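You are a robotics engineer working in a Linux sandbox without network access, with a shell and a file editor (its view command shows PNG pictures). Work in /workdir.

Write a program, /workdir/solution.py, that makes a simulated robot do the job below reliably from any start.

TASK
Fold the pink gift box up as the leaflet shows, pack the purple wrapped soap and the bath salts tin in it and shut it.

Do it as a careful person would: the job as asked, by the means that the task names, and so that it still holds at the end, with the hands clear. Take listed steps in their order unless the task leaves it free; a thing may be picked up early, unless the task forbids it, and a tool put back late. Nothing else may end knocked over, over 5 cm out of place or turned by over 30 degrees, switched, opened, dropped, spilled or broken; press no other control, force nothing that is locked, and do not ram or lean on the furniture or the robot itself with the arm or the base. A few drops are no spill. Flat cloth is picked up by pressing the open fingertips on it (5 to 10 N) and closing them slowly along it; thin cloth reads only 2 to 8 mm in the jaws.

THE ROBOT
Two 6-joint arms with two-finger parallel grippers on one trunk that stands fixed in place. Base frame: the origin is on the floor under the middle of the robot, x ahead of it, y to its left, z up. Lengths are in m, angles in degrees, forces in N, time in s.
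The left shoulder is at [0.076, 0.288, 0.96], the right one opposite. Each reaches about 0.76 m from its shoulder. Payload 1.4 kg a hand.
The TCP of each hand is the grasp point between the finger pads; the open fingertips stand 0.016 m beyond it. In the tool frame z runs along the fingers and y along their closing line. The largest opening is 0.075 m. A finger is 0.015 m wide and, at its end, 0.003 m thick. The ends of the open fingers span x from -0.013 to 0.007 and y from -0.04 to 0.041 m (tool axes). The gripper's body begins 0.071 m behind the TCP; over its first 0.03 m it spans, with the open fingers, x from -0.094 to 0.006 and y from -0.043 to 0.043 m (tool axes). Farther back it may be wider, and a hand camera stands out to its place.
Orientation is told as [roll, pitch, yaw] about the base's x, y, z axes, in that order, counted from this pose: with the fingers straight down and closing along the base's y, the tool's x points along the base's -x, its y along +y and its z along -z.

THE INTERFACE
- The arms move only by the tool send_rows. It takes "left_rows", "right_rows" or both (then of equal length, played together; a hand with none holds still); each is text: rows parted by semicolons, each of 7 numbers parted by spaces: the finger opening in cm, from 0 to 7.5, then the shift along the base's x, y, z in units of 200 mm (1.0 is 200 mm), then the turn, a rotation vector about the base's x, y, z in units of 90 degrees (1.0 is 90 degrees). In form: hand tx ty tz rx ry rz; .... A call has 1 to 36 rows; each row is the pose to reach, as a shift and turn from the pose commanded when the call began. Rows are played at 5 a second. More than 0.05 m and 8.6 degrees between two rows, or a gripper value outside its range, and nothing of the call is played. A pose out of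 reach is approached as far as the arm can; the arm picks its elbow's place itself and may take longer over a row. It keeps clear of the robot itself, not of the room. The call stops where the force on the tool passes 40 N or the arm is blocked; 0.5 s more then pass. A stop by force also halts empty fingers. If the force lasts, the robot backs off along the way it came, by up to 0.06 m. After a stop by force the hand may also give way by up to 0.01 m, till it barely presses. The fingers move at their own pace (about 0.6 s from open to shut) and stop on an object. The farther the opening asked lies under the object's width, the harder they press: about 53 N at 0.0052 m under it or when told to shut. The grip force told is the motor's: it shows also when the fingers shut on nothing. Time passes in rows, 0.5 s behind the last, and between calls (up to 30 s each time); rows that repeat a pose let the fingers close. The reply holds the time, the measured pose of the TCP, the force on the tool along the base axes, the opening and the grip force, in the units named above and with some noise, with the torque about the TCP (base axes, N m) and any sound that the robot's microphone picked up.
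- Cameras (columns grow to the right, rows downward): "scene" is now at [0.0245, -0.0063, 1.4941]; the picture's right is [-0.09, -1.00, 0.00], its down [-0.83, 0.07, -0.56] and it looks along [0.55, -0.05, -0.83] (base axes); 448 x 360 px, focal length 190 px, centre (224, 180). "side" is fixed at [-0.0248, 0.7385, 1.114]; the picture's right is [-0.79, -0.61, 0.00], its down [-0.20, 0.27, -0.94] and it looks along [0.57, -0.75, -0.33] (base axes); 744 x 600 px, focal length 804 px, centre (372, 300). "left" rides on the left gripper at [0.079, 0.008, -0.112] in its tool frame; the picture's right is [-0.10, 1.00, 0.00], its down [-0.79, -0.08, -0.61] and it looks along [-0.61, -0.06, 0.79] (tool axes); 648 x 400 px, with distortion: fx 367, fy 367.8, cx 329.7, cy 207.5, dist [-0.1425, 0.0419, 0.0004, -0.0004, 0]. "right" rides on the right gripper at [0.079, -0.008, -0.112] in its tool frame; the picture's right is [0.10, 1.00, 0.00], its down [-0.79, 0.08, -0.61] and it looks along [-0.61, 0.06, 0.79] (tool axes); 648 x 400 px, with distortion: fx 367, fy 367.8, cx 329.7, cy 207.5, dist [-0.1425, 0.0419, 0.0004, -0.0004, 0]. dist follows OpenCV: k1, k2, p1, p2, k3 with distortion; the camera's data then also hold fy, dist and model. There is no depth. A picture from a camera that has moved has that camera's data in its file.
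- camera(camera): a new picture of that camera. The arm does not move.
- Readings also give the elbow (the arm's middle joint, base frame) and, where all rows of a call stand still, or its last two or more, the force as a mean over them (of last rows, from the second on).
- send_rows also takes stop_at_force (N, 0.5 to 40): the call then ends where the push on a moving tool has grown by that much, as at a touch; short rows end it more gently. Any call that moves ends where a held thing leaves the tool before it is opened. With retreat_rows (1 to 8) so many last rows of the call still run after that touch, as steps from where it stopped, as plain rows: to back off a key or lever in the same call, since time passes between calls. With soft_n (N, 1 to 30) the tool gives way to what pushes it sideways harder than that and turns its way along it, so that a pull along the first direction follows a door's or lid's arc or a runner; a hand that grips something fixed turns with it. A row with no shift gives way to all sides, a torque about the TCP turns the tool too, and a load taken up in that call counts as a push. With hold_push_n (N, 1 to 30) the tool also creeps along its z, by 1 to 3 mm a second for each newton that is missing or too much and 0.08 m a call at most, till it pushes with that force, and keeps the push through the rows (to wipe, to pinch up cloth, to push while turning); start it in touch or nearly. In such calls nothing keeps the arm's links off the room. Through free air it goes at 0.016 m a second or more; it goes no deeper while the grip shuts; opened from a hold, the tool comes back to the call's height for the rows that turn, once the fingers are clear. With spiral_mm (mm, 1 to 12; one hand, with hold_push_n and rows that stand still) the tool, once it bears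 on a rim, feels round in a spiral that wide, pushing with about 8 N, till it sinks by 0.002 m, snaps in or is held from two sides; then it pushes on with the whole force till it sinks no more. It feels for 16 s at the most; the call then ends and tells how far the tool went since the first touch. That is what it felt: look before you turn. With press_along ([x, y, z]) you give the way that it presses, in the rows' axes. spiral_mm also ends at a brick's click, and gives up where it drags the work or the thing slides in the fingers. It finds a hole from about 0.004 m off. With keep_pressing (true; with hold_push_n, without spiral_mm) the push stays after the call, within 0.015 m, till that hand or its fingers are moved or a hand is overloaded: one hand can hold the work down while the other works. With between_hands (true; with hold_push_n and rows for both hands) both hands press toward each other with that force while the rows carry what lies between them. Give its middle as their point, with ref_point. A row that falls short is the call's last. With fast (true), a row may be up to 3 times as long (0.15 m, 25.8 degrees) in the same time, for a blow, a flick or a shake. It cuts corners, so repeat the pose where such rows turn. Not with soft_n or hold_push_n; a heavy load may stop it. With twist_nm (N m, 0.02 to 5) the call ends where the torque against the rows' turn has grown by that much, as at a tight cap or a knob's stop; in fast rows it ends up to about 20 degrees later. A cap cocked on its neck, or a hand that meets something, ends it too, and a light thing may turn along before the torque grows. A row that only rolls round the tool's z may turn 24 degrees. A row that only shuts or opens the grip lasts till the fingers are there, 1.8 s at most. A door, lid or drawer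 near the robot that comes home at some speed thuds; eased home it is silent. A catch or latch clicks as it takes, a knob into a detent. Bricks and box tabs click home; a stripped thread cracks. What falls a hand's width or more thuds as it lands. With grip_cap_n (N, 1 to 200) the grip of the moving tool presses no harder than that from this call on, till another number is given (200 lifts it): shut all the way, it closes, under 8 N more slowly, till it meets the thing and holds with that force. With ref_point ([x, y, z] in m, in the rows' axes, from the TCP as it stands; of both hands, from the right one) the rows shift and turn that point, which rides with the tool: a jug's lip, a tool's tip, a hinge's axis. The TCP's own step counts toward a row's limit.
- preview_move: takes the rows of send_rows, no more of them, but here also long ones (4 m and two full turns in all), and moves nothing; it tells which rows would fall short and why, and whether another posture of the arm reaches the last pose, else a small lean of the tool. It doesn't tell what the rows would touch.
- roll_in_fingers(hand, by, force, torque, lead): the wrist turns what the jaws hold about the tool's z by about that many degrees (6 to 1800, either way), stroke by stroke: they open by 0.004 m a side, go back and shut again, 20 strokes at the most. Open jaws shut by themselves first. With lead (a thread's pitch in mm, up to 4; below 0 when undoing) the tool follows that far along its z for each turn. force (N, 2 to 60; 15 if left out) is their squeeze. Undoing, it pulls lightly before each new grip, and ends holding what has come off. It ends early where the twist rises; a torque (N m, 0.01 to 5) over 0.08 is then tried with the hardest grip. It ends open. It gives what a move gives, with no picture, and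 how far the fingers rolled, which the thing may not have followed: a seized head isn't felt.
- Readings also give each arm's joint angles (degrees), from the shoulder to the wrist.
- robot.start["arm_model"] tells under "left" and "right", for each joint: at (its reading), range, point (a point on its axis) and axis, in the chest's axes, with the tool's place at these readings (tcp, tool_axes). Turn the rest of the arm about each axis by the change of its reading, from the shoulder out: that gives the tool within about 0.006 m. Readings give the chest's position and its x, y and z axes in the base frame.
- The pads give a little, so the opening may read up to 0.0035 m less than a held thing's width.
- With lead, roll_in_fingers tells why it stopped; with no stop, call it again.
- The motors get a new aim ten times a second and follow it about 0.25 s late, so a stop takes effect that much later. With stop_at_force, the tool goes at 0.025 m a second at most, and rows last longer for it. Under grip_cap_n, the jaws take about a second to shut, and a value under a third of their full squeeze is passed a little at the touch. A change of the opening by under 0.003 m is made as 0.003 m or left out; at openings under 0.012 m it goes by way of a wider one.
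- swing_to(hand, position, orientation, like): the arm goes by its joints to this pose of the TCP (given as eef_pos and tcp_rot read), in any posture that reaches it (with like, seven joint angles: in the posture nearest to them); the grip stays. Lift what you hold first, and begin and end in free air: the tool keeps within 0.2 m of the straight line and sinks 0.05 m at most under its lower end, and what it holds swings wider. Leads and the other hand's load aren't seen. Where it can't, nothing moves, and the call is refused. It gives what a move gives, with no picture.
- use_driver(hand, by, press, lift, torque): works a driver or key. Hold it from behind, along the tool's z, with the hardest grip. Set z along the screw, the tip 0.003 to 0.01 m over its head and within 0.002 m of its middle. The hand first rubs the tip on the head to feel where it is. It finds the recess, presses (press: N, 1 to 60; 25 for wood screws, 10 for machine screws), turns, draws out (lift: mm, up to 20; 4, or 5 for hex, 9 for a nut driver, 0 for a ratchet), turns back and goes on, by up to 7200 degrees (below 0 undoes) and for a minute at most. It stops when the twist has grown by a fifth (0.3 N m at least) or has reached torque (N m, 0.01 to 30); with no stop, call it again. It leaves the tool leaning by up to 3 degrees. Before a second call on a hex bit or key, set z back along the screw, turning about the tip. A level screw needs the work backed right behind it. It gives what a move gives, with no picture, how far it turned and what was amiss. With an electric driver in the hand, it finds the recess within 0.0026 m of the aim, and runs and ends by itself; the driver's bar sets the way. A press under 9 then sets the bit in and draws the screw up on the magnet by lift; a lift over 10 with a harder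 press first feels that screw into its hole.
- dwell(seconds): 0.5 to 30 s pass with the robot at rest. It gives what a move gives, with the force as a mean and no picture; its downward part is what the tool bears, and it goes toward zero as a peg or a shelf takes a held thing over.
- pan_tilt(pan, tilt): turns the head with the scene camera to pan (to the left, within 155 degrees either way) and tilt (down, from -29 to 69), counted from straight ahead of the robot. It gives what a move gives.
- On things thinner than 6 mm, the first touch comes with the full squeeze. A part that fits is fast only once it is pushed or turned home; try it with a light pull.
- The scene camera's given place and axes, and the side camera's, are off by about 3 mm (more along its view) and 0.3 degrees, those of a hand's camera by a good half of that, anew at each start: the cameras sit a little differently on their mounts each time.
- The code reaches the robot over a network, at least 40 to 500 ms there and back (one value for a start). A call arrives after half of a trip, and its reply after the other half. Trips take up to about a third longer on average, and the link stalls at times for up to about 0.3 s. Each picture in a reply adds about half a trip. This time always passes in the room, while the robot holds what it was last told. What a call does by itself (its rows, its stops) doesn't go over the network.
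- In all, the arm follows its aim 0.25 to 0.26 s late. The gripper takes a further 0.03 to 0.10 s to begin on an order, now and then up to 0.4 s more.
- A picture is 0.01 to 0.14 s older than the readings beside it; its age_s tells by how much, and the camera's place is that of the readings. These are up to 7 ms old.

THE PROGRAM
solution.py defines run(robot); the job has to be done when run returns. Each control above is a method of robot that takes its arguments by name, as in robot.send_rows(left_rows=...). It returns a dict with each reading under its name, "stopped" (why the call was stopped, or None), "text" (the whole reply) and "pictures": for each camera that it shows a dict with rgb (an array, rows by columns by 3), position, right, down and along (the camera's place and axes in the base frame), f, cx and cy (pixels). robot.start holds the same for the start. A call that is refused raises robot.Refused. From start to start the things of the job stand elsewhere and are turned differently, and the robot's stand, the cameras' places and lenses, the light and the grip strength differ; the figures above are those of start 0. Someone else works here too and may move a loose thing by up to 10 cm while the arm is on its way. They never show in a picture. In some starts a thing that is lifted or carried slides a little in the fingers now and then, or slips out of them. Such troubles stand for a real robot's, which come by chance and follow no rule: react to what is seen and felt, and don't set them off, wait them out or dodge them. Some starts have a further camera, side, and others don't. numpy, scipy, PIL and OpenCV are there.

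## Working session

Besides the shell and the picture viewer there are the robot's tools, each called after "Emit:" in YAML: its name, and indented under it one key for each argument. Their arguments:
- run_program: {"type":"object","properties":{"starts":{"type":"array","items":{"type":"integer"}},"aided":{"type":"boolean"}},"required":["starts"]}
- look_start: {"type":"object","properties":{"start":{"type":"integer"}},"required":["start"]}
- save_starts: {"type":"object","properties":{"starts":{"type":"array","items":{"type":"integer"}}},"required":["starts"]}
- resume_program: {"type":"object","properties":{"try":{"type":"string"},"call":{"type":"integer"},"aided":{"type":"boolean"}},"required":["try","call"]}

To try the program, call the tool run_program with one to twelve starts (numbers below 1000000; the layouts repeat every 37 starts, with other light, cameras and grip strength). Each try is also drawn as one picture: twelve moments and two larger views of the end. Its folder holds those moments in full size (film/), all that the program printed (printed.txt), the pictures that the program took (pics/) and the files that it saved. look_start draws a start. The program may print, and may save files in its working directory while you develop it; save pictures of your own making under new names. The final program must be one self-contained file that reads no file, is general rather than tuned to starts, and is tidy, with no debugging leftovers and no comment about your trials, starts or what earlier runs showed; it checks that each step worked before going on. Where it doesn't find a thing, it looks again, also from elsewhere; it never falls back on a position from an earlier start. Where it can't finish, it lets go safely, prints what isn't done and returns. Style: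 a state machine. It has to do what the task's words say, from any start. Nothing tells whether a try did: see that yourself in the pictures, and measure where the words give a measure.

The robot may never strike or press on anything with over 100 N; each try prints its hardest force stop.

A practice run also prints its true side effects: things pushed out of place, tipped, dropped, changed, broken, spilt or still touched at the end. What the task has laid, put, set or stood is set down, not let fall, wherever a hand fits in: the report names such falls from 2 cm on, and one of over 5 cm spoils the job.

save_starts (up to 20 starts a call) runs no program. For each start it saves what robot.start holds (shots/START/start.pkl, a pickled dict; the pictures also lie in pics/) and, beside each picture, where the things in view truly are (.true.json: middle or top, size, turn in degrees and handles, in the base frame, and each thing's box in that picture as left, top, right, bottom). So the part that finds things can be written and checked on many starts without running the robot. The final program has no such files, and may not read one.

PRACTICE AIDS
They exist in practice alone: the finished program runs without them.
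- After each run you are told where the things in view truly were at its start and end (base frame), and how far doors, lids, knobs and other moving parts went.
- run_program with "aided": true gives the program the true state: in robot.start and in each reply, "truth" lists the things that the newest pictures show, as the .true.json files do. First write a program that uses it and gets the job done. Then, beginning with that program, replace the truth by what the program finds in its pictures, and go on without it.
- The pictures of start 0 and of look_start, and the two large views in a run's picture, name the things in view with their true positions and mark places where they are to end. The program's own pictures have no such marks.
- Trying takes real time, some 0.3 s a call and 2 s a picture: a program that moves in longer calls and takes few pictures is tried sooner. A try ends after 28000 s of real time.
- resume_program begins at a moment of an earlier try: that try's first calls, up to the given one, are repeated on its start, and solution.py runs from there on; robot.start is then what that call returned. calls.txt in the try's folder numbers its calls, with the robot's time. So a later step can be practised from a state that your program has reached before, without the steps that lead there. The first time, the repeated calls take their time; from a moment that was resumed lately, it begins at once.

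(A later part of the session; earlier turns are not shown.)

Emit:
run_program:
  starts: [0,5,7,12,17,20,15,34]
  aided: true

```text
start 0: the program ran to its end; ended at 2003 s after 600 calls; force stops 1, the hardest at 40 N; side effects: none; picture: runs/097_start0/film.png
truly, at the start (base frame, m): pink gift box middle [0.462, 0.098, 0.721], turned -14.0 degrees; purple wrapped soap middle [0.556, -0.25, 0.734], turned -80.0 degrees; pink gift box inside top [0.463, 0.1, 0.723], turned -14.0 degrees; bath salts tin middle [0.47, -0.258, 0.734], turned -84.0 degrees; pink gift box left side middle [0.358, 0.124, 0.721], turned to -0.0 degrees (shut 90.0, open 0.0); pink gift box left front ear middle [0.335, 0.029, 0.721], turned to -0.0 degrees (shut 90.0, open 0.0); pink gift box front wall middle [0.439, 0.004, 0.721], turned to -0.0 degrees (shut 90.0, open 0.0); pink gift box left back ear middle [0.381, 0.218, 0.721], turned to 0.0 degrees (shut 90.0, open 0.0); pink gift box wall top middle [0.432, -0.024, 0.721], turned to -0.0 degrees (shut 90.0, open 0.0); pink gift box inner wall middle [0.426, -0.052, 0.721], turned to -0.0 degrees (shut 90.0, open 0.0); pink gift box back wall middle [0.485, 0.193, 0.721], turned to -0.0 degrees (shut 90.0, open 0.0); pink gift box right side middle [0.566, 0.073, 0.721], turned to -0.0 degrees (shut 90.0, open 0.0); pink gift box right front ear middle [0.543, -0.021, 0.721], turned to -0.0 degrees (shut 90.0, open 0.0); pink gift box left lid wing middle [0.414, 0.308, 0.721], turned to 0.0 degrees (shut 90.0, open 0.0); pink gift box lid middle [0.507, 0.282, 0.721], turned to 0.0 degrees (shut 90.0, open 0.0); pink gift box right back ear middle [0.589, 0.167, 0.721], turned to 0.0 degrees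 (shut 90.0, open 0.0)
truly, at the end (base frame, m): pink gift box middle [0.433, 0.023, 0.721], turned 162.0 degrees; purple wrapped soap middle [0.404, 0.029, 0.733], turned 72.0 degrees; pink gift box inside top [0.432, 0.021, 0.723], turned 162.0 degrees; bath salts tin middle [0.47, -0.001, 0.733], turned -120.0 degrees; black soap tray middle [0.513, -0.254, 0.724], turned -84.0 degrees; pink gift box right front ear middle [0.404, 0.104, 0.747], turned to 89.6 degrees (shut 90.0, open 0.0); pink gift box wall top middle [0.454, 0.088, 0.773], turned to 83.5 degrees (shut 90.0, open 0.0); pink gift box front wall middle [0.455, 0.091, 0.747], turned to 89.5 degrees (shut 90.0, open 0.0); pink gift box inner wall middle [0.452, 0.085, 0.748], turned to 95.7 degrees (shut 90.0, open 0.0); pink gift box lid flap middle [0.451, 0.08, 0.751], turned to 87.2 degrees (shut 90.0, open 0.0); pink gift box right side middle [0.355, 0.048, 0.747], turned to 89.8 degrees (shut 90.0, open 0.0); pink gift box right lid wing middle [0.361, 0.042, 0.753], turned to 98.7 degrees (shut 90.0, open 0.0); pink gift box back wall middle [0.411, -0.046, 0.747], turned to 87.6 degrees (shut 90.0, open 0.0); pink gift box left back ear middle [0.463, -0.058, 0.747], turned to 89.7 degrees (shut 90.0, open 0.0); pink gift box right back ear middle [0.361, -0.026, 0.747], turned to 89.6 degrees (shut 90.0, open 0.0); pink gift box left front ear middle [0.503, 0.072, 0.747], turned to 89.6 degrees (shut 90.0, open 0.0)
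truly, parts that move: pink gift box left side turns from 90 (shut) to 0 (open) degrees: -0 at the start, -0 to 134.6 on the way, 89.7 at the end; pink gift box left front ear turns from 90 (shut) to 0 (open) degrees: -0 at the start, -0.7 to 111.3 on the way, 89.6 at the end; pink gift box front wall turns from 90 (shut) to 0 (open) degrees: -0 at the start, -2 to 90.5 on the way, 89.5 at the end; pink gift box left back ear turns from 90 (shut) to 0 (open) degrees: 0 at the start, -0.7 to 154.8 on the way, 89.7 at the end; pink gift box wall top turns from 90 (shut) to 0 (open) degrees: -0 at the start, -0.7 to 97.7 on the way, 83.5 at the end; pink gift box inner wall turns from 90 (shut) to 0 (open) degrees: -0 at the start, -0.5 to 108.8 on the way, 95.7 at the end; pink gift box back wall turns from 90 (shut) to 0 (open) degrees: -0 at the start, -0.7 to 90.5 on the way, 87.6 at the end; pink gift box right side turns from 90 (shut) to 0 (open) degrees: -0 at the start, -0 to 128.3 on the way, 89.8 at the end
Setback: stopped in row 8 (left hand): the force on the tool passed its limit at 40 N (the readings are from after the stop)
The box is folded, packed and shut.

start 5: the program ran to its end; ended at 1811 s after 616 calls; force stops 0; side effects: none; picture: runs/097_start5/film.png
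truly, at the start (base frame, m): pink gift box middle [0.488, 0.076, 0.721], turned 163.0 degrees; purple wrapped soap middle [0.562, -0.322, 0.734], turned -93.0 degrees; pink gift box inside top [0.487, 0.074, 0.723], turned 163.0 degrees; bath salts tin middle [0.477, -0.312, 0.734], turned -97.0 degrees; pink gift box right front ear middle [0.415, 0.201, 0.721], turned to -0.0 degrees (shut 90.0, open 0.0); black soap tray middle [0.52, -0.317, 0.724], turned -97.0 degrees; pink gift box inner wall middle [0.534, 0.223, 0.721], turned to -0.0 degrees (shut 90.0, open 0.0); pink gift box wall top middle [0.526, 0.196, 0.721], turned to -0.0 degrees (shut 90.0, open 0.0); pink gift box right side middle [0.386, 0.108, 0.721], turned to -0.0 degrees (shut 90.0, open 0.0); pink gift box front wall middle [0.517, 0.169, 0.721], turned to -0.0 degrees (shut 90.0, open 0.0); pink gift box lid flap middle [0.405, -0.188, 0.721], turned to 0.0 degrees (shut 90.0, open 0.0)
truly, at the end (base frame, m): pink gift box middle [0.434, 0.035, 0.722], turned -24.0 degrees; purple wrapped soap middle [0.562, -0.322, 0.734], turned -93.0 degrees; pink gift box inside top [0.435, 0.036, 0.723], turned -24.0 degrees; bath salts tin middle [0.477, -0.312, 0.734], turned -97.0 degrees; pink gift box left lid wing middle [0.426, 0.25, 0.722], turned to 0.5 degrees (shut 90.0, open 0.0); black soap tray middle [0.52, -0.317, 0.724], turned -97.0 degrees; pink gift box lid flap middle [0.549, 0.287, 0.722], turned to 0.0 degrees (shut 90.0, open 0.0); pink gift box left back ear middle [0.408, 0.123, 0.753], turned to 88.4 degrees (shut 90.0, open 0.0); pink gift box lid middle [0.513, 0.207, 0.721], turned to 0.0 degrees (shut 90.0, open 0.0); pink gift box inner wall middle [0.379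, -0.087, 0.762], turned to 1.2 degrees (shut 90.0, open 0.0); pink gift box wall top middle [0.383, -0.077, 0.736], turned to 53.4 degrees (shut 90.0, open 0.0); pink gift box left side middle [0.354, 0.071, 0.746], turned to 75.1 degrees (shut 90.0, open 0.0); pink gift box back wall middle [0.474, 0.123, 0.722], turned to -0.0 degrees (shut 90.0, open 0.0); pink gift box right front ear middle [0.459, -0.07, 0.753], turned to 55.8 degrees (shut 90.0, open 0.0); pink gift box front wall middle [0.394, -0.053, 0.727], turned to 12.5 degrees (shut 90.0, open 0.0)
truly, parts that move: pink gift box right front ear turns from 90 (shut) to 0 (open) degrees: -0 at the start, -0 to 111.7 on the way, 55.8 at the end; pink gift box inner wall turns from 90 (shut) to 0 (open) degrees: -0 at the start, -3.6 to 13.8 on the way, 1.2 at the end; pink gift box wall top turns from 90 (shut) to 0 (open) degrees: -0 at the start, -0.3 to 96.1 on the way, 53.4 at the end; pink gift box right side turns from 90 (shut) to 0 (open) degrees: -0 at the start, -0 to 133.7 on the way, 72.2 at the end; pink gift box front wall turns from 90 (shut) to 0 (open) degrees: -0 at the start, -1.6 to 90.5 on the way, 12.5 at the end; pink gift box lid flap turns from 90 (shut) to 0 (open) degrees: 0 at the start, 0 to 0 on the way, 0 at the end; pink gift box lid turns from 90 (shut) to 0 (open) degrees: 0 at the start, -0.1 to 0.1 on the way, 0 at the end; pink gift box right lid wing turns from 90 (shut) to 0 (open) degrees: 0 at the start, 0 to 0.4 on the way, 0.3 at the end
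Not done: roll the front wall in and all that follows.

start 7: the program ran to its end; ended at 2781 s after 790 calls; force stops 0; side effects: none; picture: runs/097_start7/film.png
truly, at the start (base frame, m): pink gift box middle [0.501, 0.246, 0.721], turned 33.0 degrees; purple wrapped soap middle [0.582, -0.192, 0.734], turned -67.0 degrees; pink gift box inside top [0.5, 0.248, 0.723], turned 33.0 degrees; bath salts tin middle [0.501, -0.22, 0.734], turned -71.0 degrees; pink gift box left side middle [0.411, 0.188, 0.721], turned to 0.0 degrees (shut 90.0, open 0.0); pink gift box left back ear middle [0.359, 0.27, 0.721], turned to 0.0 degrees (shut 90.0, open 0.0); pink gift box left front ear middle [0.464, 0.106, 0.721], turned to -0.0 degrees (shut 90.0, open 0.0); pink gift box back wall middle [0.449, 0.328, 0.721], turned to -0.0 degrees (shut 90.0, open 0.0); pink gift box left lid wing middle [0.316, 0.356, 0.721], turned to 0.0 degrees (shut 90.0, open 0.0); pink gift box front wall middle [0.554, 0.164, 0.721], turned to -0.0 degrees (shut 90.0, open 0.0); pink gift box wall top middle [0.569, 0.14, 0.721], turned to -0.0 degrees (shut 90.0, open 0.0); pink gift box lid middle [0.399, 0.405, 0.721], turned to -0.0 degrees (shut 90.0, open 0.0); pink gift box inner wall middle [0.585, 0.116, 0.721], turned to 0.0 degrees (shut 90.0, open 0.0); pink gift box right side middle [0.591, 0.304, 0.721], turned to -0.0 degrees (shut 90.0, open 0.0); pink gift box right back ear middle [0.539, 0.385, 0.721], turned to 0.0 degrees (shut 90.0, open 0.0); pink gift box lid flap middle [0.352, 0.479, 0.721], turned to 0.0 degrees (shut 90.0, open 0.0)
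truly, at the end (base frame, m): pink gift box middle [0.459, -0.001, 0.721], turned 19.0 degrees; purple wrapped soap middle [0.404, 0.009, 0.733], turned 114.0 degrees; pink gift box inside top [0.458, 0.001, 0.723], turned 19.0 degrees; bath salts tin middle [0.43, 0.1, 0.734], turned -93.0 degrees; pink gift box lid flap middle [0.369, 0.257, 0.745], turned to 28.8 degrees (shut 90.0, open 0.0); pink gift box left lid wing middle [0.327, 0.155, 0.747], turned to 99.3 degrees (shut 90.0, open 0.0); pink gift box right lid wing middle [0.468, 0.204, 0.747], turned to 92.1 degrees (shut 90.0, open 0.0); pink gift box lid middle [0.397, 0.178, 0.727], turned to 5.1 degrees (shut 90.0, open 0.0); black soap tray middle [0.542, -0.208, 0.724], turned -71.0 degrees; pink gift box back wall middle [0.427, 0.091, 0.721], turned to 0.0 degrees (shut 90.0, open 0.0); pink gift box left front ear middle [0.432, -0.083, 0.748], turned to 89.6 degrees (shut 90.0, open 0.0); pink gift box left back ear middle [0.385, 0.048, 0.748], turned to 85.1 degrees (shut 90.0, open 0.0); pink gift box right back ear middle [0.486, 0.085, 0.748], turned to 82.0 degrees (shut 90.0, open 0.0); pink gift box wall top middle [0.481, -0.065, 0.773], turned to 77.0 degrees (shut 90.0, open 0.0); pink gift box front wall middle [0.483, -0.069, 0.747], turned to 89.6 degrees (shut 90.0, open 0.0); pink gift box inner wall middle [0.48, -0.062, 0.749], turned to 102.0 degrees (shut 90.0, open 0.0)
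truly, parts that move: pink gift box left side turns from 90 (shut) to 0 (open) degrees: 0 at the start, 0 to 134.8 on the way, 88.6 at the end; pink gift box left back ear turns from 90 (shut) to 0 (open) degrees: 0 at the start, -1.1 to 155.7 on the way, 85.1 at the end; pink gift box left front ear turns from 90 (shut) to 0 (open) degrees: -0 at the start, -1.1 to 111.3 on the way, 89.6 at the end; pink gift box back wall turns from 90 (shut) to 0 (open) degrees: -0 at the start, -0.6 to 90.5 on the way, 0 at the end; pink gift box left lid wing turns from 90 (shut) to 0 (open) degrees: 0 at the start, 0 to 165.7 on the way, 99.3 at the end; pink gift box front wall turns from 90 (shut) to 0 (open) degrees: -0 at the start, -1.8 to 90.5 on the way, 89.6 at the end; pink gift box wall top turns from 90 (shut) to 0 (open) degrees: -0 at the start, -0.4 to 97.9 on the way, 77 at the end; pink gift box lid turns from 90 (shut) to 0 (open) degrees: -0 at the start, -0.2 to 68 on the way, 5.1 at the end
Setback: the box is not as it was
Setback: the box is lost
Setback: the box is not as it was
Setback: the box is lost
Not done: fold the back wall up and all that follows.

start 12: the program ran to its end; ended at 2284 s after 632 calls; force stops 0; side effects: none; picture: runs/097_start12/film.png
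truly, at the start (base frame, m): pink gift box middle [0.416, 0.267, 0.721], turned 2.0 degrees; purple wrapped soap middle [0.507, -0.185, 0.734], turned -73.0 degrees; pink gift box inside top [0.416, 0.269, 0.723], turned 2.0 degrees; bath salts tin middle [0.424, -0.204, 0.734], turned -77.0 degrees; pink gift box left front ear middle [0.312, 0.166, 0.721], turned to -0.0 degrees (shut 90.0, open 0.0); pink gift box front wall middle [0.419, 0.17, 0.721], turned to -0.0 degrees (shut 90.0, open 0.0); pink gift box wall top middle [0.42, 0.141, 0.721], turned to -0.0 degrees (shut 90.0, open 0.0); pink gift box left side middle [0.309, 0.264, 0.721], turned to -0.0 degrees (shut 90.0, open 0.0); pink gift box inner wall middle [0.421, 0.113, 0.721], turned to -0.0 degrees (shut 90.0, open 0.0); pink gift box right front ear middle [0.526, 0.174, 0.721], turned to -0.0 degrees (shut 90.0, open 0.0); pink gift box left back ear middle [0.305, 0.36, 0.721], turned to 0.0 degrees (shut 90.0, open 0.0); pink gift box back wall middle [0.412, 0.365, 0.721], turned to -0.0 degrees (shut 90.0, open 0.0); pink gift box right side middle [0.523, 0.271, 0.721], turned to -0.0 degrees (shut 90.0, open 0.0); pink gift box right back ear middle [0.519, 0.368, 0.721], turned to 0.0 degrees (shut 90.0, open 0.0); pink gift box left lid wing middle [0.313, 0.456, 0.721], turned to 0.0 degrees (shut 90.0, open 0.0); pink gift box lid middle [0.409, 0.457, 0.721], turned to 0.0 degrees (shut 90.0, open 0.0)
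truly, at the end (base frame, m): pink gift box middle [0.375, 0.062, 0.721], turned 163.0 degrees; purple wrapped soap middle [0.345, 0.068, 0.733], turned -108.0 degrees; pink gift box inside top [0.375, 0.06, 0.723], turned 163.0 degrees; bath salts tin middle [0.41, 0.048, 0.733], turned -93.0 degrees; pink gift box right front ear middle [0.345, 0.143, 0.747], turned to 89.6 degrees (shut 90.0, open 0.0); pink gift box wall top middle [0.396, 0.127, 0.773], turned to 81.2 degrees (shut 90.0, open 0.0); black soap tray middle [0.465, -0.195, 0.724], turned -77.0 degrees; pink gift box front wall middle [0.396, 0.131, 0.747], turned to 89.5 degrees (shut 90.0, open 0.0); pink gift box inner wall middle [0.394, 0.124, 0.748], turned to 97.9 degrees (shut 90.0, open 0.0); pink gift box lid flap middle [0.393, 0.12, 0.751], turned to 87.2 degrees (shut 90.0, open 0.0); pink gift box right side middle [0.297, 0.086, 0.747], turned to 89.3 degrees (shut 90.0, open 0.0); pink gift box right lid wing middle [0.301, 0.081, 0.753], turned to 89.9 degrees (shut 90.0, open 0.0); pink gift box left front ear middle [0.446, 0.112, 0.747], turned to 89.6 degrees (shut 90.0, open 0.0); pink gift box lid middle [0.373, 0.055, 0.772], turned to 92.5 degrees (shut 90.0, open 0.0)
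truly, parts that move: pink gift box left front ear turns from 90 (shut) to 0 (open) degrees: -0 at the start, -0 to 111.3 on the way, 89.6 at the end; pink gift box front wall turns from 90 (shut) to 0 (open) degrees: -0 at the start, -1.9 to 90.5 on the way, 89.5 at the end; pink gift box wall top turns from 90 (shut) to 0 (open) degrees: -0 at the start, -0.4 to 93.4 on the way, 81.2 at the end; pink gift box left side turns from 90 (shut) to 0 (open) degrees: -0 at the start, -0 to 133.5 on the way, 89.3 at the end; pink gift box inner wall turns from 90 (shut) to 0 (open) degrees: -0 at the start, -0.2 to 108 on the way, 97.9 at the end; pink gift box right front ear turns from 90 (shut) to 0 (open) degrees: -0 at the start, -0.4 to 112 on the way, 89.6 at the end; pink gift box left back ear turns from 90 (shut) to 0 (open) degrees: 0 at the start, 0 to 156 on the way, 89.9 at the end; pink gift box back wall turns from 90 (shut) to 0 (open) degrees: -0 at the start, -0.5 to 90.5 on the way, 87.6 at the end
The box is folded, packed and shut.

start 17: the program ran to its end; ended at 2117 s after 632 calls; force stops 0; side effects: none; picture: runs/097_start17/film.png
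truly, at the start (base frame, m): pink gift box middle [0.41, 0.244, 0.721], turned 15.0 degrees; purple wrapped soap middle [0.457, -0.21, 0.734], turned -83.0 degrees; pink gift box inside top [0.41, 0.246, 0.723], turned 15.0 degrees; bath salts tin middle [0.371, -0.214, 0.734], turned -87.0 degrees; pink gift box left side middle [0.307, 0.216, 0.721], turned to -0.0 degrees (shut 90.0, open 0.0); pink gift box left front ear middle [0.333, 0.122, 0.721], turned to -0.0 degrees (shut 90.0, open 0.0); pink gift box front wall middle [0.436, 0.151, 0.721], turned to -0.0 degrees (shut 90.0, open 0.0); pink gift box left back ear middle [0.281, 0.309, 0.721], turned to 0.0 degrees (shut 90.0, open 0.0); pink gift box wall top middle [0.444, 0.123, 0.721], turned to -0.0 degrees (shut 90.0, open 0.0); pink gift box back wall middle [0.384, 0.338, 0.721], turned to -0.0 degrees (shut 90.0, open 0.0); pink gift box inner wall middle [0.451, 0.095, 0.721], turned to -0.0 degrees (shut 90.0, open 0.0); pink gift box right side middle [0.513, 0.273, 0.721], turned to -0.0 degrees (shut 90.0, open 0.0); pink gift box right front ear middle [0.539, 0.179, 0.721], turned to -0.0 degrees (shut 90.0, open 0.0); pink gift box left lid wing middle [0.266, 0.404, 0.721], turned to 0.0 degrees (shut 90.0, open 0.0); pink gift box right back ear middle [0.487, 0.366, 0.721], turned to 0.0 degrees (shut 90.0, open 0.0); pink gift box lid middle [0.36, 0.427, 0.721], turned to 0.0 degrees (shut 90.0, open 0.0)
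truly, at the end (base frame, m): pink gift box middle [0.367, 0.099, 0.721], turned 19.0 degrees; purple wrapped soap middle [0.338, 0.093, 0.733], turned -71.0 degrees; pink gift box inside top [0.366, 0.1, 0.723], turned 19.0 degrees; bath salts tin middle [0.403, 0.114, 0.733], turned -68.0 degrees; pink gift box back wall middle [0.343, 0.167, 0.747], turned to 87.7 degrees (shut 90.0, open 0.0); pink gift box right back ear middle [0.394, 0.181, 0.747], turned to 89.8 degrees (shut 90.0, open 0.0); black soap tray middle [0.414, -0.212, 0.724], turned -87.0 degrees; pink gift box left back ear middle [0.294, 0.146, 0.747], turned to 89.6 degrees (shut 90.0, open 0.0); pink gift box lid middle [0.364, 0.105, 0.771], turned to 94.0 degrees (shut 90.0, open 0.0); pink gift box right lid wing middle [0.438, 0.128, 0.751], turned to 90.5 degrees (shut 90.0, open 0.0); pink gift box right side middle [0.444, 0.126, 0.747], turned to 89.5 degrees (shut 90.0, open 0.0); pink gift box left lid wing middle [0.294, 0.078, 0.751], turned to 93.0 degrees (shut 90.0, open 0.0); pink gift box left side middle [0.29, 0.072, 0.747], turned to 89.7 degrees (shut 90.0, open 0.0); pink gift box wall top middle [0.389, 0.034, 0.773], turned to 80.6 degrees (shut 90.0, open 0.0); pink gift box lid flap middle [0.387, 0.042, 0.748], turned to 85.8 degrees (shut 90.0, open 0.0); pink gift box inner wall middle [0.388, 0.038, 0.748], turned to 98.5 degrees (shut 90.0, open 0.0)
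truly, parts that move: pink gift box left side turns from 90 (shut) to 0 (open) degrees: -0 at the start, -0 to 134.3 on the way, 89.7 at the end; pink gift box left front ear turns from 90 (shut) to 0 (open) degrees: -0 at the start, -0.3 to 111.3 on the way, 89.6 at the end; pink gift box front wall turns from 90 (shut) to 0 (open) degrees: -0 at the start, -1.3 to 90.5 on the way, 89.5 at the end; pink gift box left back ear turns from 90 (shut) to 0 (open) degrees: 0 at the start, -0.3 to 157.3 on the way, 89.6 at the end; pink gift box wall top turns from 90 (shut) to 0 (open) degrees: -0 at the start, -0.2 to 97.5 on the way, 80.6 at the end; pink gift box back wall turns from 90 (shut) to 0 (open) degrees: -0 at the start, -0.1 to 90.5 on the way, 87.7 at the end; pink gift box inner wall turns from 90 (shut) to 0 (open) degrees: -0 at the start, -0 to 110.2 on the way, 98.5 at the end; pink gift box right side turns from 90 (shut) to 0 (open) degrees: -0 at the start, -0 to 132.8 on the way, 89.5 at the end
The box is folded, packed and shut.

start 20: the program ran to its end; ended at 2171 s after 638 calls; force stops 0; side effects: none; picture: runs/097_start20/film.png
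truly, at the start (base frame, m): pink gift box middle [0.552, 0.21, 0.721], turned 143.0 degrees; purple wrapped soap middle [0.643, -0.156, 0.734], turned -78.0 degrees; pink gift box inside top [0.551, 0.208, 0.723], turned 143.0 degrees; bath salts tin middle [0.558, -0.168, 0.734], turned -82.0 degrees; pink gift box right front ear middle [0.525, 0.352, 0.721], turned to -0.0 degrees (shut 90.0, open 0.0); pink gift box right side middle [0.466, 0.274, 0.721], turned to -0.0 degrees (shut 90.0, open 0.0); pink gift box right back ear middle [0.408, 0.197, 0.721], turned to 0.0 degrees (shut 90.0, open 0.0)
truly, at the end (base frame, m): pink gift box middle [0.481, 0.137, 0.721], turned -167.0 degrees; purple wrapped soap middle [0.577, -0.171, 0.734], turned -77.0 degrees; pink gift box inside top [0.481, 0.135, 0.723], turned -167.0 degrees; bath salts tin middle [0.447, 0.124, 0.733], turned -89.0 degrees; pink gift box wall top middle [0.465, 0.203, 0.773], turned to 81.7 degrees (shut 90.0, open 0.0); pink gift box right front ear middle [0.414, 0.191, 0.747], turned to 89.6 degrees (shut 90.0, open 0.0); pink gift box front wall middle [0.464, 0.207, 0.747], turned to 89.5 degrees (shut 90.0, open 0.0); pink gift box inner wall middle [0.466, 0.2, 0.748], turned to 97.4 degrees (shut 90.0, open 0.0); pink gift box left front ear middle [0.516, 0.215, 0.747], turned to 89.6 degrees (shut 90.0, open 0.0); pink gift box right side middle [0.401, 0.118, 0.747], turned to 89.1 degrees (shut 90.0, open 0.0); pink gift box lid flap middle [0.531, -0.075, 0.85], turned to 62.9 degrees (shut 90.0, open 0.0); pink gift box left side middle [0.561, 0.156, 0.747], turned to 89.1 degrees (shut 90.0, open 0.0); pink gift box right lid wing middle [0.442, -0.035, 0.808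], turned to 88.3 degrees (shut 90.0, open 0.0); pink gift box right back ear middle [0.445, 0.058, 0.747], turned to 90.1 degrees (shut 90.0, open 0.0); black soap tray middle [0.601, -0.162, 0.724], turned -82.0 degrees
truly, parts that move: pink gift box right front ear turns from 90 (shut) to 0 (open) degrees: -0 at the start, -0 to 112.6 on the way, 89.6 at the end; pink gift box right side turns from 90 (shut) to 0 (open) degrees: -0 at the start, -0 to 134 on the way, 89.1 at the end; pink gift box right back ear turns from 90 (shut) to 0 (open) degrees: 0 at the start, 0 to 155.5 on the way, 90.1 at the end; pink gift box right lid wing turns from 90 (shut) to 0 (open) degrees: 0 at the start, 0 to 147.9 on the way, 88.3 at the end; pink gift box front wall turns from 90 (shut) to 0 (open) degrees: -0 at the start, -2.2 to 90.5 on the way, 89.5 at the end; pink gift box wall top turns from 90 (shut) to 0 (open) degrees: -0 at the start, -0.6 to 92.6 on the way, 81.7 at the end; pink gift box back wall turns from 90 (shut) to 0 (open) degrees: -0 at the start, -1 to 90.5 on the way, 36.1 at the end; pink gift box inner wall turns from 90 (shut) to 0 (open) degrees: 0 at the start, -0.4 to 111.1 on the way, 97.4 at the end
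Setback: no way to pack the purple wrapped soap
Setback: no way to pack the purple wrapped soap
Setback: no way to pack the purple wrapped soap
Setback: no way to pack the purple wrapped soap
Setback: no way to pack the purple wrapped soap
Setback: no way to pack the purple wrapped soap
Setback: no way to pack the purple wrapped soap
Not done: pack the purple wrapped soap and all that follows.

start 15: the program ran to its end; ended at 2632 s after 632 calls; force stops 0; side effects: none; picture: runs/097_start15/film.png
truly, at the start (base frame, m): pink gift box middle [0.486, 0.102, 0.721], turned 145.0 degrees; purple wrapped soap middle [0.555, -0.261, 0.734], turned -93.0 degrees; pink gift box inside top [0.485, 0.101, 0.723], turned 145.0 degrees; bath salts tin middle [0.47, -0.25, 0.734], turned -97.0 degrees; pink gift box lid flap middle [0.325, -0.123, 0.721], turned to 0.0 degrees (shut 90.0, open 0.0); pink gift box left lid wing middle [0.452, -0.11, 0.721], turned to 0.0 degrees (shut 90.0, open 0.0); pink gift box lid middle [0.376, -0.052, 0.721], turned to -0.0 degrees (shut 90.0, open 0.0); black soap tray middle [0.513, -0.256, 0.724], turned -97.0 degrees; pink gift box right lid wing middle [0.296, 0.001, 0.721], turned to 0.0 degrees (shut 90.0, open 0.0); pink gift box right front ear middle [0.455, 0.244, 0.721], turned to -0.0 degrees (shut 90.0, open 0.0); pink gift box left back ear middle [0.517, -0.039, 0.721], turned to 0.0 degrees (shut 90.0, open 0.0); pink gift box back wall middle [0.429, 0.023, 0.721], turned to -0.0 degrees (shut 90.0, open 0.0); pink gift box right side middle [0.398, 0.164, 0.721], turned to -0.0 degrees (shut 90.0, open 0.0); pink gift box right back ear middle [0.342, 0.085, 0.721], turned to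 0.0 degrees (shut 90.0, open 0.0); pink gift box inner wall middle [0.575, 0.228, 0.721], turned to -0.0 degrees (shut 90.0, open 0.0); pink gift box wall top middle [0.559, 0.205, 0.721], turned to -0.0 degrees (shut 90.0, open 0.0)
truly, at the end (base frame, m): pink gift box middle [0.468, -0.044, 0.721], turned 63.0 degrees; purple wrapped soap middle [0.555, -0.261, 0.734], turned -93.0 degrees; pink gift box inside top [0.466, -0.044, 0.723], turned 63.0 degrees; bath salts tin middle [0.47, -0.25, 0.734], turned -97.0 degrees; pink gift box right lid wing middle [0.37, 0.111, 0.807], turned to 20.5 degrees (shut 90.0, open 0.0); black soap tray middle [0.513, -0.256, 0.724], turned -97.0 degrees; pink gift box lid flap middle [0.267, 0.057, 0.858], turned to 0.1 degrees (shut 90.0, open 0.0); pink gift box left side middle [0.431, -0.118, 0.747], turned to 88.9 degrees (shut 90.0, open 0.0); pink gift box left lid wing middle [0.3, -0.046, 0.816], turned to 91.9 degrees (shut 90.0, open 0.0); pink gift box left front ear middle [0.505, -0.122, 0.748], turned to 89.6 degrees (shut 90.0, open 0.0); pink gift box left back ear middle [0.383, -0.062, 0.748], turned to 90.6 degrees (shut 90.0, open 0.0); pink gift box lid middle [0.325, 0.027, 0.8], turned to -0.3 degrees (shut 90.0, open 0.0); pink gift box wall top middle [0.529, -0.075, 0.773], turned to 81.7 degrees (shut 90.0, open 0.0)
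truly, parts that move: pink gift box lid flap turns from 90 (shut) to 0 (open) degrees: 0 at the start, 0 to 0.1 on the way, 0.1 at the end; pink gift box left lid wing turns from 90 (shut) to 0 (open) degrees: 0 at the start, 0 to 153.8 on the way, 91.9 at the end; pink gift box lid turns from 90 (shut) to 0 (open) degrees: -0 at the start, -0.5 to 0.7 on the way, -0.3 at the end; pink gift box right lid wing turns from 90 (shut) to 0 (open) degrees: 0 at the start, 0 to 42.3 on the way, 20.5 at the end; pink gift box right front ear turns from 90 (shut) to 0 (open) degrees: -0 at the start, -7.2 to 111.3 on the way, 89.6 at the end; pink gift box left back ear turns from 90 (shut) to 0 (open) degrees: 0 at the start, -0.7 to 155.6 on the way, 90.6 at the end; pink gift box back wall turns from 90 (shut) to 0 (open) degrees: -0 at the start, -0.9 to 90.6 on the way, 41.9 at the end; pink gift box right side turns from 90 (shut) to 0 (open) degrees: -0 at the start, -0 to 138.1 on the way, 89 at the end
Setback: the box is lost
Setback: the box is lost
Setback: the box is lost
Setback: the box is lost
Setback: the box is lost
Setback: the box is lost
Setback: the box is lost
Setback: the box is lost
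Not done: click the front wall home and all that follows.

start 34: the program ran to its end; ended at 1913 s after 630 calls; force stops 0; side effects: none; picture: runs/097_start34/film.png
truly, at the start (base frame, m): pink gift box middle [0.474, 0.274, 0.721], turned -174.0 degrees; purple wrapped soap middle [0.544, -0.098, 0.734], turned -82.0 degrees; pink gift box inside top [0.474, 0.272, 0.723], turned -174.0 degrees; bath salts tin middle [0.458, -0.105, 0.734], turned -86.0 degrees; pink gift box right front ear middle [0.358, 0.36, 0.721], turned to -0.0 degrees (shut 90.0, open 0.0); pink gift box inner wall middle [0.458, 0.427, 0.721], turned to -0.0 degrees (shut 90.0, open 0.0); pink gift box wall top middle [0.461, 0.399, 0.721], turned to -0.0 degrees (shut 90.0, open 0.0); pink gift box front wall middle [0.464, 0.37, 0.721], turned to -0.0 degrees (shut 90.0, open 0.0); pink gift box right side middle [0.367, 0.263, 0.721], turned to -0.0 degrees (shut 90.0, open 0.0); black soap tray middle [0.501, -0.102, 0.724], turned -86.0 degrees; pink gift box left front ear middle [0.571, 0.381, 0.721], turned to -0.0 degrees (shut 90.0, open 0.0)
truly, at the end (base frame, m): pink gift box middle [0.396, 0.219, 0.721], turned 164.0 degrees; purple wrapped soap middle [0.425, 0.208, 0.733], turned -108.0 degrees; pink gift box inside top [0.396, 0.218, 0.723], turned 164.0 degrees; bath salts tin middle [0.352, 0.226, 0.733], turned -82.0 degrees; pink gift box right front ear middle [0.365, 0.3, 0.747], turned to 89.6 degrees (shut 90.0, open 0.0); pink gift box wall top middle [0.415, 0.285, 0.773], turned to 82.4 degrees (shut 90.0, open 0.0); pink gift box lid flap middle [0.382, 0.169, 0.907], turned to 5.0 degrees (shut 90.0, open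 0.0); pink gift box right side middle [0.318, 0.242, 0.747], turned to 89.2 degrees (shut 90.0, open 0.0); pink gift box front wall middle [0.416, 0.288, 0.747], turned to 89.5 degrees (shut 90.0, open 0.0); pink gift box right lid wing middle [0.306, 0.181, 0.822], turned to 91.5 degrees (shut 90.0, open 0.0); pink gift box inner wall middle [0.414, 0.282, 0.748], turned to 96.8 degrees (shut 90.0, open 0.0); pink gift box left front ear middle [0.466, 0.271, 0.747], turned to 89.6 degrees (shut 90.0, open 0.0); pink gift box lid middle [0.374, 0.141, 0.825], turned to 56.1 degrees (shut 90.0, open 0.0); pink gift box right back ear middle [0.326, 0.168, 0.747], turned to 89.3 degrees (shut 90.0, open 0.0); pink gift box left lid wing middle [0.45, 0.139, 0.822], turned to 98.6 degrees (shut 90.0, open 0.0); pink gift box left side middle [0.475, 0.197, 0.747], turned to 89.2 degrees (shut 90.0, open 0.0)
truly, parts that move: pink gift box right front ear turns from 90 (shut) to 0 (open) degrees: -0 at the start, -0 to 111.8 on the way, 89.6 at the end; pink gift box inner wall turns from 90 (shut) to 0 (open) degrees: -0 at the start, -0.7 to 110.6 on the way, 96.8 at the end; pink gift box wall top turns from 90 (shut) to 0 (open) degrees: -0 at the start, -1 to 96.1 on the way, 82.4 at the end; pink gift box front wall turns from 90 (shut) to 0 (open) degrees: -0 at the start, -2.7 to 90.5 on the way, 89.5 at the end; pink gift box right side turns from 90 (shut) to 0 (open) degrees: -0 at the start, -0 to 130.2 on the way, 89.2 at the end; pink gift box left front ear turns from 90 (shut) to 0 (open) degrees: -0 at the start, -0.1 to 110.4 on the way, 89.6 at the end; pink gift box right back ear turns from 90 (shut) to 0 (open) degrees: 0 at the start, 0 to 155.3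 on the way, 89.3 at the end; pink gift box back wall turns from 90 (shut) to 0 (open) degrees: -0 at the start, -0.8 to 90.5 on the way, 52.3 at the end
Setback: no way to fold the back wall up
Setback: no way to fold the back wall up
Setback: no way to fold the back wall up
Setback: no way to fold the back wall up
Setback: no way to fold the back wall up
Setback: no way to fold the back wall up
Not done: fold the back wall up and all that follows.
```

```bash
cd /workdir && cat dev/sum.sh dev/part.sh && dev/sum.sh 097_start34 440 700 190
```

```text
#!/bin/bash
# sum.sh RUN [from] [to]: one line per step
awk -v a=${2:-0} -v b=${3:-9999} '{n=substr($1,2)+0; if (n>=a && n<=b) print}' /workdir/runs/$1/out.txt | grep "== \|TRUE\|PRINT\|CRASH\|FOUND\|heard\|stopped\|REFUSED" | sed 's/ c[0-9]*\]/]/; s/  */ /g; s/ tilt 0//; s/ yaw / y/; s/fold the //; s/== WORK//; s/=\([-0-9]*\)\.00/=\1/g; s/flip=/f/g; s/tilt=/t/g; s/cost=/c/g; s/side=//g; s/behind=[0-9.]* //; s/most=/m/; s/dip=/d/' | python3 -c "
import sys,re
old=[];line=''
for l in sys.stdin:
    l=l.strip()
    if ' TRUE ' in l:
        w=l.split()[3:]; line+=' => '+' '.join(x for x in w if x not in old); old=w
    else: print(line[:${4:-190}]); line=l
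print(line)"
#!/bin/bash
# part.sh run from to [exclude] [width]: log lines by call number
awk -v a=$2 -v b=$3 '{n=substr($1,2)+0; if (n>=a && n<=b) print}' /workdir/runs/$1/out.txt | grep -v "${4:-explain\|glance\|SEEN\|register\|  cal }" | sed 's/ c[0-9]*\]/]/; s/  */ /g; s/ tilt 0//; s/ yaw / y/' | cut -c1-${5:-170}
 => 509,212,769 y132.0 tilt 41 fw=90 wt=82 iw=97 bw=41 flap=62 rs=89 rfe=90 rbe=90 rw=92 ls=89 lfe=90 lbe=90 lw=100
[445 t1399]  stand the box on its base left right side f-1 t-15 y=0 c0.11 => 520,226,721
[460 t1436] FOUND purple wrapped soap 544,-100,743 -82 | true [('544,-98,734', -82.0)]
[462 t1438] FOUND bath salts tin 460,-105,744 0 | true [('458,-105,734', -86.0)]
[462 t1438] == CARRY for pack the purple wrapped soap left right side f-1 t0 y=0 c0 -> 424,184,721 y162.1 fw => 422,189,721 y163.0
[472 t1470] == CARRY for pack the purple wrapped soap left left side f-1 t-0 y=-0 c0 -> 366,109,721 y177.8 fw => 364,107,721 y178.0
[480 t1493]  pack the purple wrapped soap right roll=180 lean=-12 cant=-12 c1.47 hand=right half=-1 end=-90 => 
[501 t1556] FOUND purple wrapped soap 395,102,743 87 packed | true [('394,103,733', -93.0)]
[501 t1556] == CARRY for pack the bath salts tin left left side f-1 t-0 y=-0 c0 -> 404,229,721 y163.1 fw => 398,222,721 y164.0
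[513 t1602]  pack the bath salts tin left roll=340 lean=-25 cant=0 c0.23 hand=left half=1 end=180 => 
[532 t1658] FOUND bath salts tin 355,229,744 0 packed | true [('354,229,733', -82.0)]
[532 t1658]  shut the lid left c0.17 | right f1 t0 y=0 c0.04 => 398,223,721 bw=63 lid=47 flap=66
[577 t1759]  shut the lid left c0.17 | right f1 t0 y=0 c0.03 => 396,219,721 bw=52 lid=56 flap=5 rbe=89 lbe=88 lw=99
[620 t1858] PRINT Setback: no way to back wall up => 
[622 t1870] PRINT Setback: no way to back wall up => 
[624 t1878] PRINT Setback: no way to back wall up => 
[625 t1878] PRINT Setback: no way to back wall up => 
[626 t1878] PRINT Setback: no way to back wall up => 
[627 t1878] PRINT Setback: no way to back wall up => 
[628 t1878] == give_up
[628 t1878] PRINT Not done: back wall up and all that follows.
```

```bash
cd /workdir && dev/part.sh 097_start34 532 620 "explain\|register\|  cal " 200; ls runs/097_start34/film; grep -n "def do" /tmp/x 2>/dev/null; grep -n "servo(rig, {arm: Key\|self.sink\|arm.go(tuck\|arm.go(\*tuck\|other.go" solution.py | tail -12
```

```text
[532 t1658] FOUND bath salts tin 355,229,744 0 packed | true [('354,229,733', -82.0)]
[532 t1658] == WORK shut the lid left cost=0.17 | right flip=1 tilt=0 y=0 cost=0.04
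[535 t1667] glance n 13/14 share 0.93 score 1794 missed [] view [-0.3 0.5 -0.8 0.2 0.1 -0.1] box 0,0
[537 t1675] glance n 14/25 share 0.56 score 1883 missed [] view [ 0. 0.1 0.7 0.2 -0.2 0. ] box 0,0
[537 t1675] glance n 17/24 share 0.71 score 1995 missed [] view [ 1.7 -2.9 2.6 0.1 -0.3 -0.1] box 0,0
[538 t1676] do:175 l miss 1,-1,2 w0 F 1,1,-1 
[539 t1678] do:177 r miss 0,1,1 w75 F -2,-2,0 
[541 t1686] do:179 r miss -3,-5,-13 w75 p 0,0,-2 F -3,-4,5 bw=90 lid=53
[542 t1689] do:180 l miss 0,-1,1 w0 F 3,2,-1 
[543 t1691] serv:541 l miss 1,0,2 w0 p 0,-1,-1 F -3,1,2 lid=54 flap=77
[543 t1691] serv:541 r miss -4,-7,-12 w75 p 0,1,-2 F -1,-4,5 
[544 t1692] serv:541 l miss 1,0,1 w0 p 0,-1,0 F 0,3,-1 
[544 t1692] serv:541 r miss -3,-6,-10 w75 p 0,0,-5 F -4,-6,8 
[545 t1693] serv:541 l miss 1,0,1 w0 p 0,-1,0 F -1,1,1 
[545 t1693] serv:541 r miss -3,-6,-10 w75 p -1,0,-6 F 2,0,10 
[546 t1694] serv:541 l miss 1,1,2 w0 p 0,-2,0 F 2,4,-1 flap=87
[546 t1694] serv:541 r miss -3,-6,-10 w75 p -1,0,-6 F -2,-4,9 
[547 t1694] serv:541 l miss 1,1,3 w0 p 0,-2,1 F 0,2,0 
[547 t1694] serv:541 r miss -3,-6,-10 w75 p -1,-1,-6 F 1,-2,9 
[548 t1695] serv:541 l miss 1,1,3 w0 p 0,-2,2 F -2,3,-1 
[548 t1695] serv:541 r miss -3,-6,-9 w75 p -1,-2,-6 F 0,-2,9 
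[549 t1696] serv:541 l miss 0,-2,1 w0 p 0,-4,2 F -1,5,-3 flap=92
[549 t1696] serv:541 r miss -3,-6,-10 w75 p -1,-1,-6 F -1,-5,9 
[550 t1697] serv:541 l miss 1,-1,1 w0 p 0,-4,3 F 2,5,-3 
[550 t1697] serv:541 r miss -2,-6,-10 w75 p -2,-1,-6 F -3,-6,9 
[551 t1698] serv:541 l miss 1,-1,1 w0 p 0,-4,3 F 1,5,-3 flap=93
[551 t1698] serv:541 r miss -2,-6,-10 w75 p -2,-1,-6 F 1,-3,8 
[552 t1699] serv:541 l miss 2,4,3 w0 p 0,-6,4 F 2,5,-6 lid=53 flap=110
[552 t1699] serv:541 r miss -2,-6,-11 w75 p -2,0,-6 F 0,-5,9 
[553 t1700] serv:541 l miss 2,4,3 w0 p 0,-5,4 F 3,6,-7 
[553 t1700] serv:541 r miss -1,-6,-11 w75 p -2,0,-6 F 1,-4,10 
[554 t1700] serv:541 l miss 2,4,3 w0 p 0,-5,4 F 1,4,-6 
[554 t1700] serv:541 r miss -1,-6,-11 w75 p -2,0,-6 F 2,-4,9 
[555 t1702] serv:541 l miss 3,7,-5 w0 p 0,-4,4 F -2,2,-3 lid=58 flap=113
[555 t1702] serv:541 r miss 0,-5,-13 w75 p -2,0,-6 F -2,-6,10 
[556 t1703] serv:541 l miss 2,6,-4 w0 p 1,-3,3 F 0,2,-1 
[556 t1703] serv:541 r miss 0,-5,-13 w75 p -2,0,-6 F 0,-5,8 
[557 t1704] serv:541 l miss 0,4,-3 w0 p 1,-2,2 F -2,1,2 flap=109
[557 t1704] serv:541 r miss -1,-5,-13 w75 p -2,0,-6 F -1,-4,9 
[558 t1705] do:188 r miss 0,-3,-20 w75 p -2,0,-3 F -2,-6,8 lid=61 flap=103
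[559 t1706] sink:163 r miss 0,-3,-20 w75 p -2,0,-4 F -1,-6,9 
[560 t1707] sink:163 r miss 0,-3,-19 w75 p -2,0,-5 F 0,-5,9 lid=62 flap=102
[561 t1708] sink:163 r miss 1,-3,-18 w75 p -2,0,-6 F 1,-4,10 
[562 t1709] sink:163 r miss 1,-2,-17 w75 p -2,0,-7 F 0,-5,12 lid=63 flap=100
[563 t1710] sink:163 r miss 1,-2,-16 w75 p -2,0,-8 F 1,-4,12 
[564 t1711] sink:163 r miss 1,-2,-16 w75 p -2,0,-9 F 1,-3,13 
[565 t1712] do:190 l miss 3,0,3 w0 F -3,-1,1 flap=66
[565 t1712] do:190 r miss -1,-3,-16 w75 p 0,1,-9 F 0,-2,14 
[566 t1714] do:191 r miss -3,-5,-24 w75 p 0,1,-2 F -4,-6,8 lid=68
[567 t1715] sink:163 r miss -2,-5,-24 w75 p 0,1,-4 F 1,-2,11 
[568 t1716] sink:163 r miss -2,-5,-23 w75 p 0,1,-4 F 1,0,12 
[569 t1717] sink:163 r miss -2,-4,-23 w75 p 0,1,-6 F 2,0,14 
[570 t1718] sink:163 r miss -2,-4,-22 w75 p 0,1,-6 F 2,0,14 
[571 t1719] sink:163 r miss -2,-4,-22 w75 p 0,1,-8 F 3,0,15 
[572 t1720] sink:163 r miss -2,-4,-22 w75 p 0,1,-8 F -2,-4,14 
[573 t1721] sink:163 r miss -1,-4,-21 w75 p 0,1,-10 F 1,-1,16 
[575 t1754] do:194 r miss 2,1,3 w75 F 5,4,0 398,223,721 bw=84 lid=55
[577 t1759] SEEN 402,224,721 y163.9 fw=90 wt=86 iw=93 bw=62 lid=47 flap=66 rs=89 rfe=90 rbe=91 rw=92 ls=89 lfe=90 lbe=90 lw=100
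[577 t1759] TRUE 398,223,721 y164.0 fw=90 wt=82 iw=97 bw=63 lid=47 flap=66 rs=89 rfe=90 rbe=90 rw=92 ls=89 lfe=90 lbe=90 lw=100
[577 t1759] == WORK shut the lid left cost=0.17 | right flip=1 tilt=0 y=0 cost=0.03
[580 t1769] glance n 9/14 share 0.64 score 1538 missed [] view [-0.6 0.2 -0.5 0. 0.2 -0. ] box 0,0
[580 t1769] glance n 12/13 share 0.92 score 1669 missed [] view [-0.3 2.3 -1.4 0.3 0. -0. ] box 0,0
[582 t1776] glance n 1/40 share 0.03 score 2521 missed ['bw', 'flap', 'lw'] view [-0.2 0.3 -0.1 0. 0. 0.1] box 0,0
[582 t1776] glance n 19/37 share 0.51 score 3085 missed [] view [ 2.1 12.1 -8.4 0.2 -0. 0.3] box 0,0
[583 t1778] do:175 l miss 1,0,1 w0 F 0,0,1 bw=50 lid=40
[584 t1779] do:177 r miss 0,2,1 w75 F -2,-3,0 bw=57 lid=42
[585 t1783] do:179 r miss -2,-3,-9 w75 p 0,0,-2 F -3,-4,5 bw=89 lid=56
[586 t1786] do:180 l miss 1,0,0 w0 F 4,3,-1 
[587 t1787] serv:541 l miss 1,-1,0 w0 p 0,-1,-1 F 1,2,1 bw=90 lid=54 flap=76
[587 t1787] serv:541 r miss -2,-6,-9 w75 p 0,1,-2 F -1,-2,4 
[588 t1788] serv:541 l miss 1,-1,0 w0 p 0,-1,-1 F 0,3,0 
[588 t1788] serv:541 r miss -3,-5,-7 w75 p 0,1,-4 F 0,-2,6 
[589 t1789] serv:541 l miss 1,-1,1 w0 p 0,-1,-1 F 0,2,0 
[589 t1789] serv:541 r miss -2,-5,-7 w75 p 0,0,-6 F 0,-2,8 
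[590 t1790] serv:541 l miss 1,-1,1 w0 p 0,-3,-1 F 0,3,0 flap=85
[590 t1790] serv:541 r miss -2,-5,-7 w75 p 0,0,-6 F -1,-3,8 
[591 t1790] serv:541 l miss 1,0,1 w0 p 0,-3,0 F 0,3,-1 lid=55
[591 t1790] serv:541 r miss -2,-4,-7 w75 p -1,0,-6 F -2,-4,8 
[592 t1791] serv:541 l miss 1,0,1 w0 p 0,-3,0 F -1,4,-1 bw=89
[592 t1791] serv:541 r miss -2,-4,-7 w75 p -1,-1,-6 F 0,-3,8 
[593 t1792] serv:541 l miss 2,1,3 w0 p 0,-4,0 F 2,5,-3 flap=95
[593 t1792] serv:541 r miss -2,-4,-7 w75 p -1,0,-6 F -2,-5,8 
[594 t1793] serv:541 l miss 2,1,3 w0 p 0,-4,1 F 1,6,-4 flap=96
[594 t1793] serv:541 r miss -1,-4,-7 w75 p -1,-1,-6 F -2,-4,8 
[595 t1794] serv:541 l miss 2,1,2 w0 p 0,-4,2 F -1,4,-4 
[595 t1794] serv:541 r miss -1,-4,-7 w75 p -1,-1,-6 F 2,-3,9 
[596 t1795] serv:541 l miss 1,2,2 w0 p 0,-5,3 F 3,6,-6 399,223,721 bw=90 lid=54 flap=105
[596 t1795] serv:541 r miss -1,-4,-8 w75 p -1,0,-6 F -2,-5,8 
[597 t1796] serv:541 l miss 1,2,2 w0 p 0,-5,4 F 0,5,-5 
[597 t1796] serv:541 r miss -1,-4,-8 w75 p -1,0,-6 F -1,-5,8 
[598 t1797] serv:541 l miss 1,2,2 w0 p 1,-4,4 F 0,5,-6 
[598 t1797] serv:541 r miss -1,-4,-8 w75 p -1,0,-6 F 1,-4,9 
[599 t1798] serv:541 l miss 3,8,-4 w0 p 1,-4,4 F -4,1,-2 bw=89 lid=60 flap=112
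[599 t1798] serv:541 r miss 0,-2,-10 w75 p -1,0,-6 F -4,-7,8 
[600 t1799] serv:541 l miss 2,7,-4 w0 p 1,-3,3 F -5,1,0 bw=88 lid=61 flap=111
[600 t1799] serv:541 r miss 0,-2,-10 w75 p -1,0,-6 F -2,-6,8 
[601 t1800] serv:541 l miss 0,6,-3 w0 p 1,-2,2 F -4,1,0 flap=108
[601 t1800] serv:541 r miss 0,-2,-10 w75 p -1,0,-6 F -2,-4,10 
[602 t1801] do:188 r miss 0,-2,-17 w75 p -1,0,-3 F -1,-5,8 y=163.0 bw=90 lid=62 flap=106
[603 t1802] sink:163 r miss 0,-2,-17 w75 p -1,0,-4 F 2,-1,9 flap=105
[604 t1803] sink:163 r miss 0,-2,-16 w75 p -1,0,-5 F -1,-5,9 flap=104
[605 t1804] sink:163 r miss 0,-2,-15 w75 p -1,0,-6 F 0,-2,9 
[606 t1805] sink:163 r miss 0,-2,-14 w75 p -1,0,-7 F 1,-3,11 lid=63 flap=103
[607 t1806] sink:163 r miss 1,-2,-14 w75 p -1,0,-8 F -1,-4,12 
[608 t1807] sink:163 r miss 1,-2,-13 w75 p -1,0,-9 F 1,-4,14 
[609 t1809] do:190 l miss -2,-7,7 w0 F -2,-2,-1 y=164.0 bw=86 lid=80 flap=40 rbe=89 lbe=89 lw=99
[609 t1809] do:190 r miss 0,1,2 w75 p 0,1,-9 F 1,0,8 
[610 t1810] do:191 r miss -1,0,-8 w75 p 0,1,-2 F -4,-6,4 bw=87 lid=82 flap=28
[611 t1812] sink:163 r miss -1,0,-7 w75 p 0,1,-4 F -5,-6,6 
[612 t1812] sink:163 r miss 0,0,-6 w75 p 0,1,-4 F -4,-6,6 lid=83 flap=25
[613 t1814] sink:163 r miss 0,0,-5 w75 p 0,1,-6 F -2,-5,7 lid=84 flap=20
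[614 t1814] sink:163 r miss 0,0,3 w75 p 0,1,-6 F -2,-2,5 398,221,721 lid=90 flap=-4 rbe=90 lbe=90
[616 t1848] do:194 r miss 1,1,4 w75 F 3,4,-1 396,219,721 bw=82 lid=60 flap=5 rbe=89 lbe=89
[620 t1858] SEEN 401,220,721 y163.9 fw=90 wt=86 iw=93 bw=51 lid=57 flap=4 rs=89 rfe=90 rbe=89 rw=93 ls=89 lfe=90 lbe=89 lw=99
[620 t1858] TRUE 396,219,721 y164.0 fw=90 wt=82 iw=97 bw=52 lid=56 flap=5 rs=89 rfe=90 rbe=89 rw=92 ls=89 lfe=90 lbe=88 lw=99
[620 t1858] PRINT Setback: no way to fold the back wall up
00_0s.png
01_58s.png
02_103s.png
03_174s.png
04_302s.png
05_418s.png
06_663s.png
07_864s.png
08_1091s.png
09_1368s.png
10_1611s.png
11_1913s.png
1952:        other.go(*(self.pinning(state, holder) for state in states), Key(push=-15 * EZ), step=0.005)
1966:        other.go(Key(push=NONE), self.pinning(box, holder, 60), step=0.02)
2175:        arm.go(tuck[1], step=0.01)
2177:        other.go(swing[1], step=0.01)
2179:        other.go(*(Key(pose, push=-back * a - EZ * b) for pose, (a, b) in zip(swing[2:], pushes)), Key(push=-1.5 * EZ), step=0.008, hold=1)
2180:        arm.go(*tuck[2:5], step=0.012)
2185:            servo(rig, {arm: Key(tip_at(R, state.behind('flap', 0, 284.6)), push=push),
2188:        other.go(Key(swing[9], push=other.push * [1, 1, 0] - 3 * EZ), step=0.004, hold=1)
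2189:        self.sink(other)
2191:        other.go(Key(swing[10], push=-back - 2.5 * EZ), step=0.004, hold=2)
2192:        self.sink(other)
2194:        other.go(Key(push=NONE), backed(other.aim(), 0.05), step=0.01)
```

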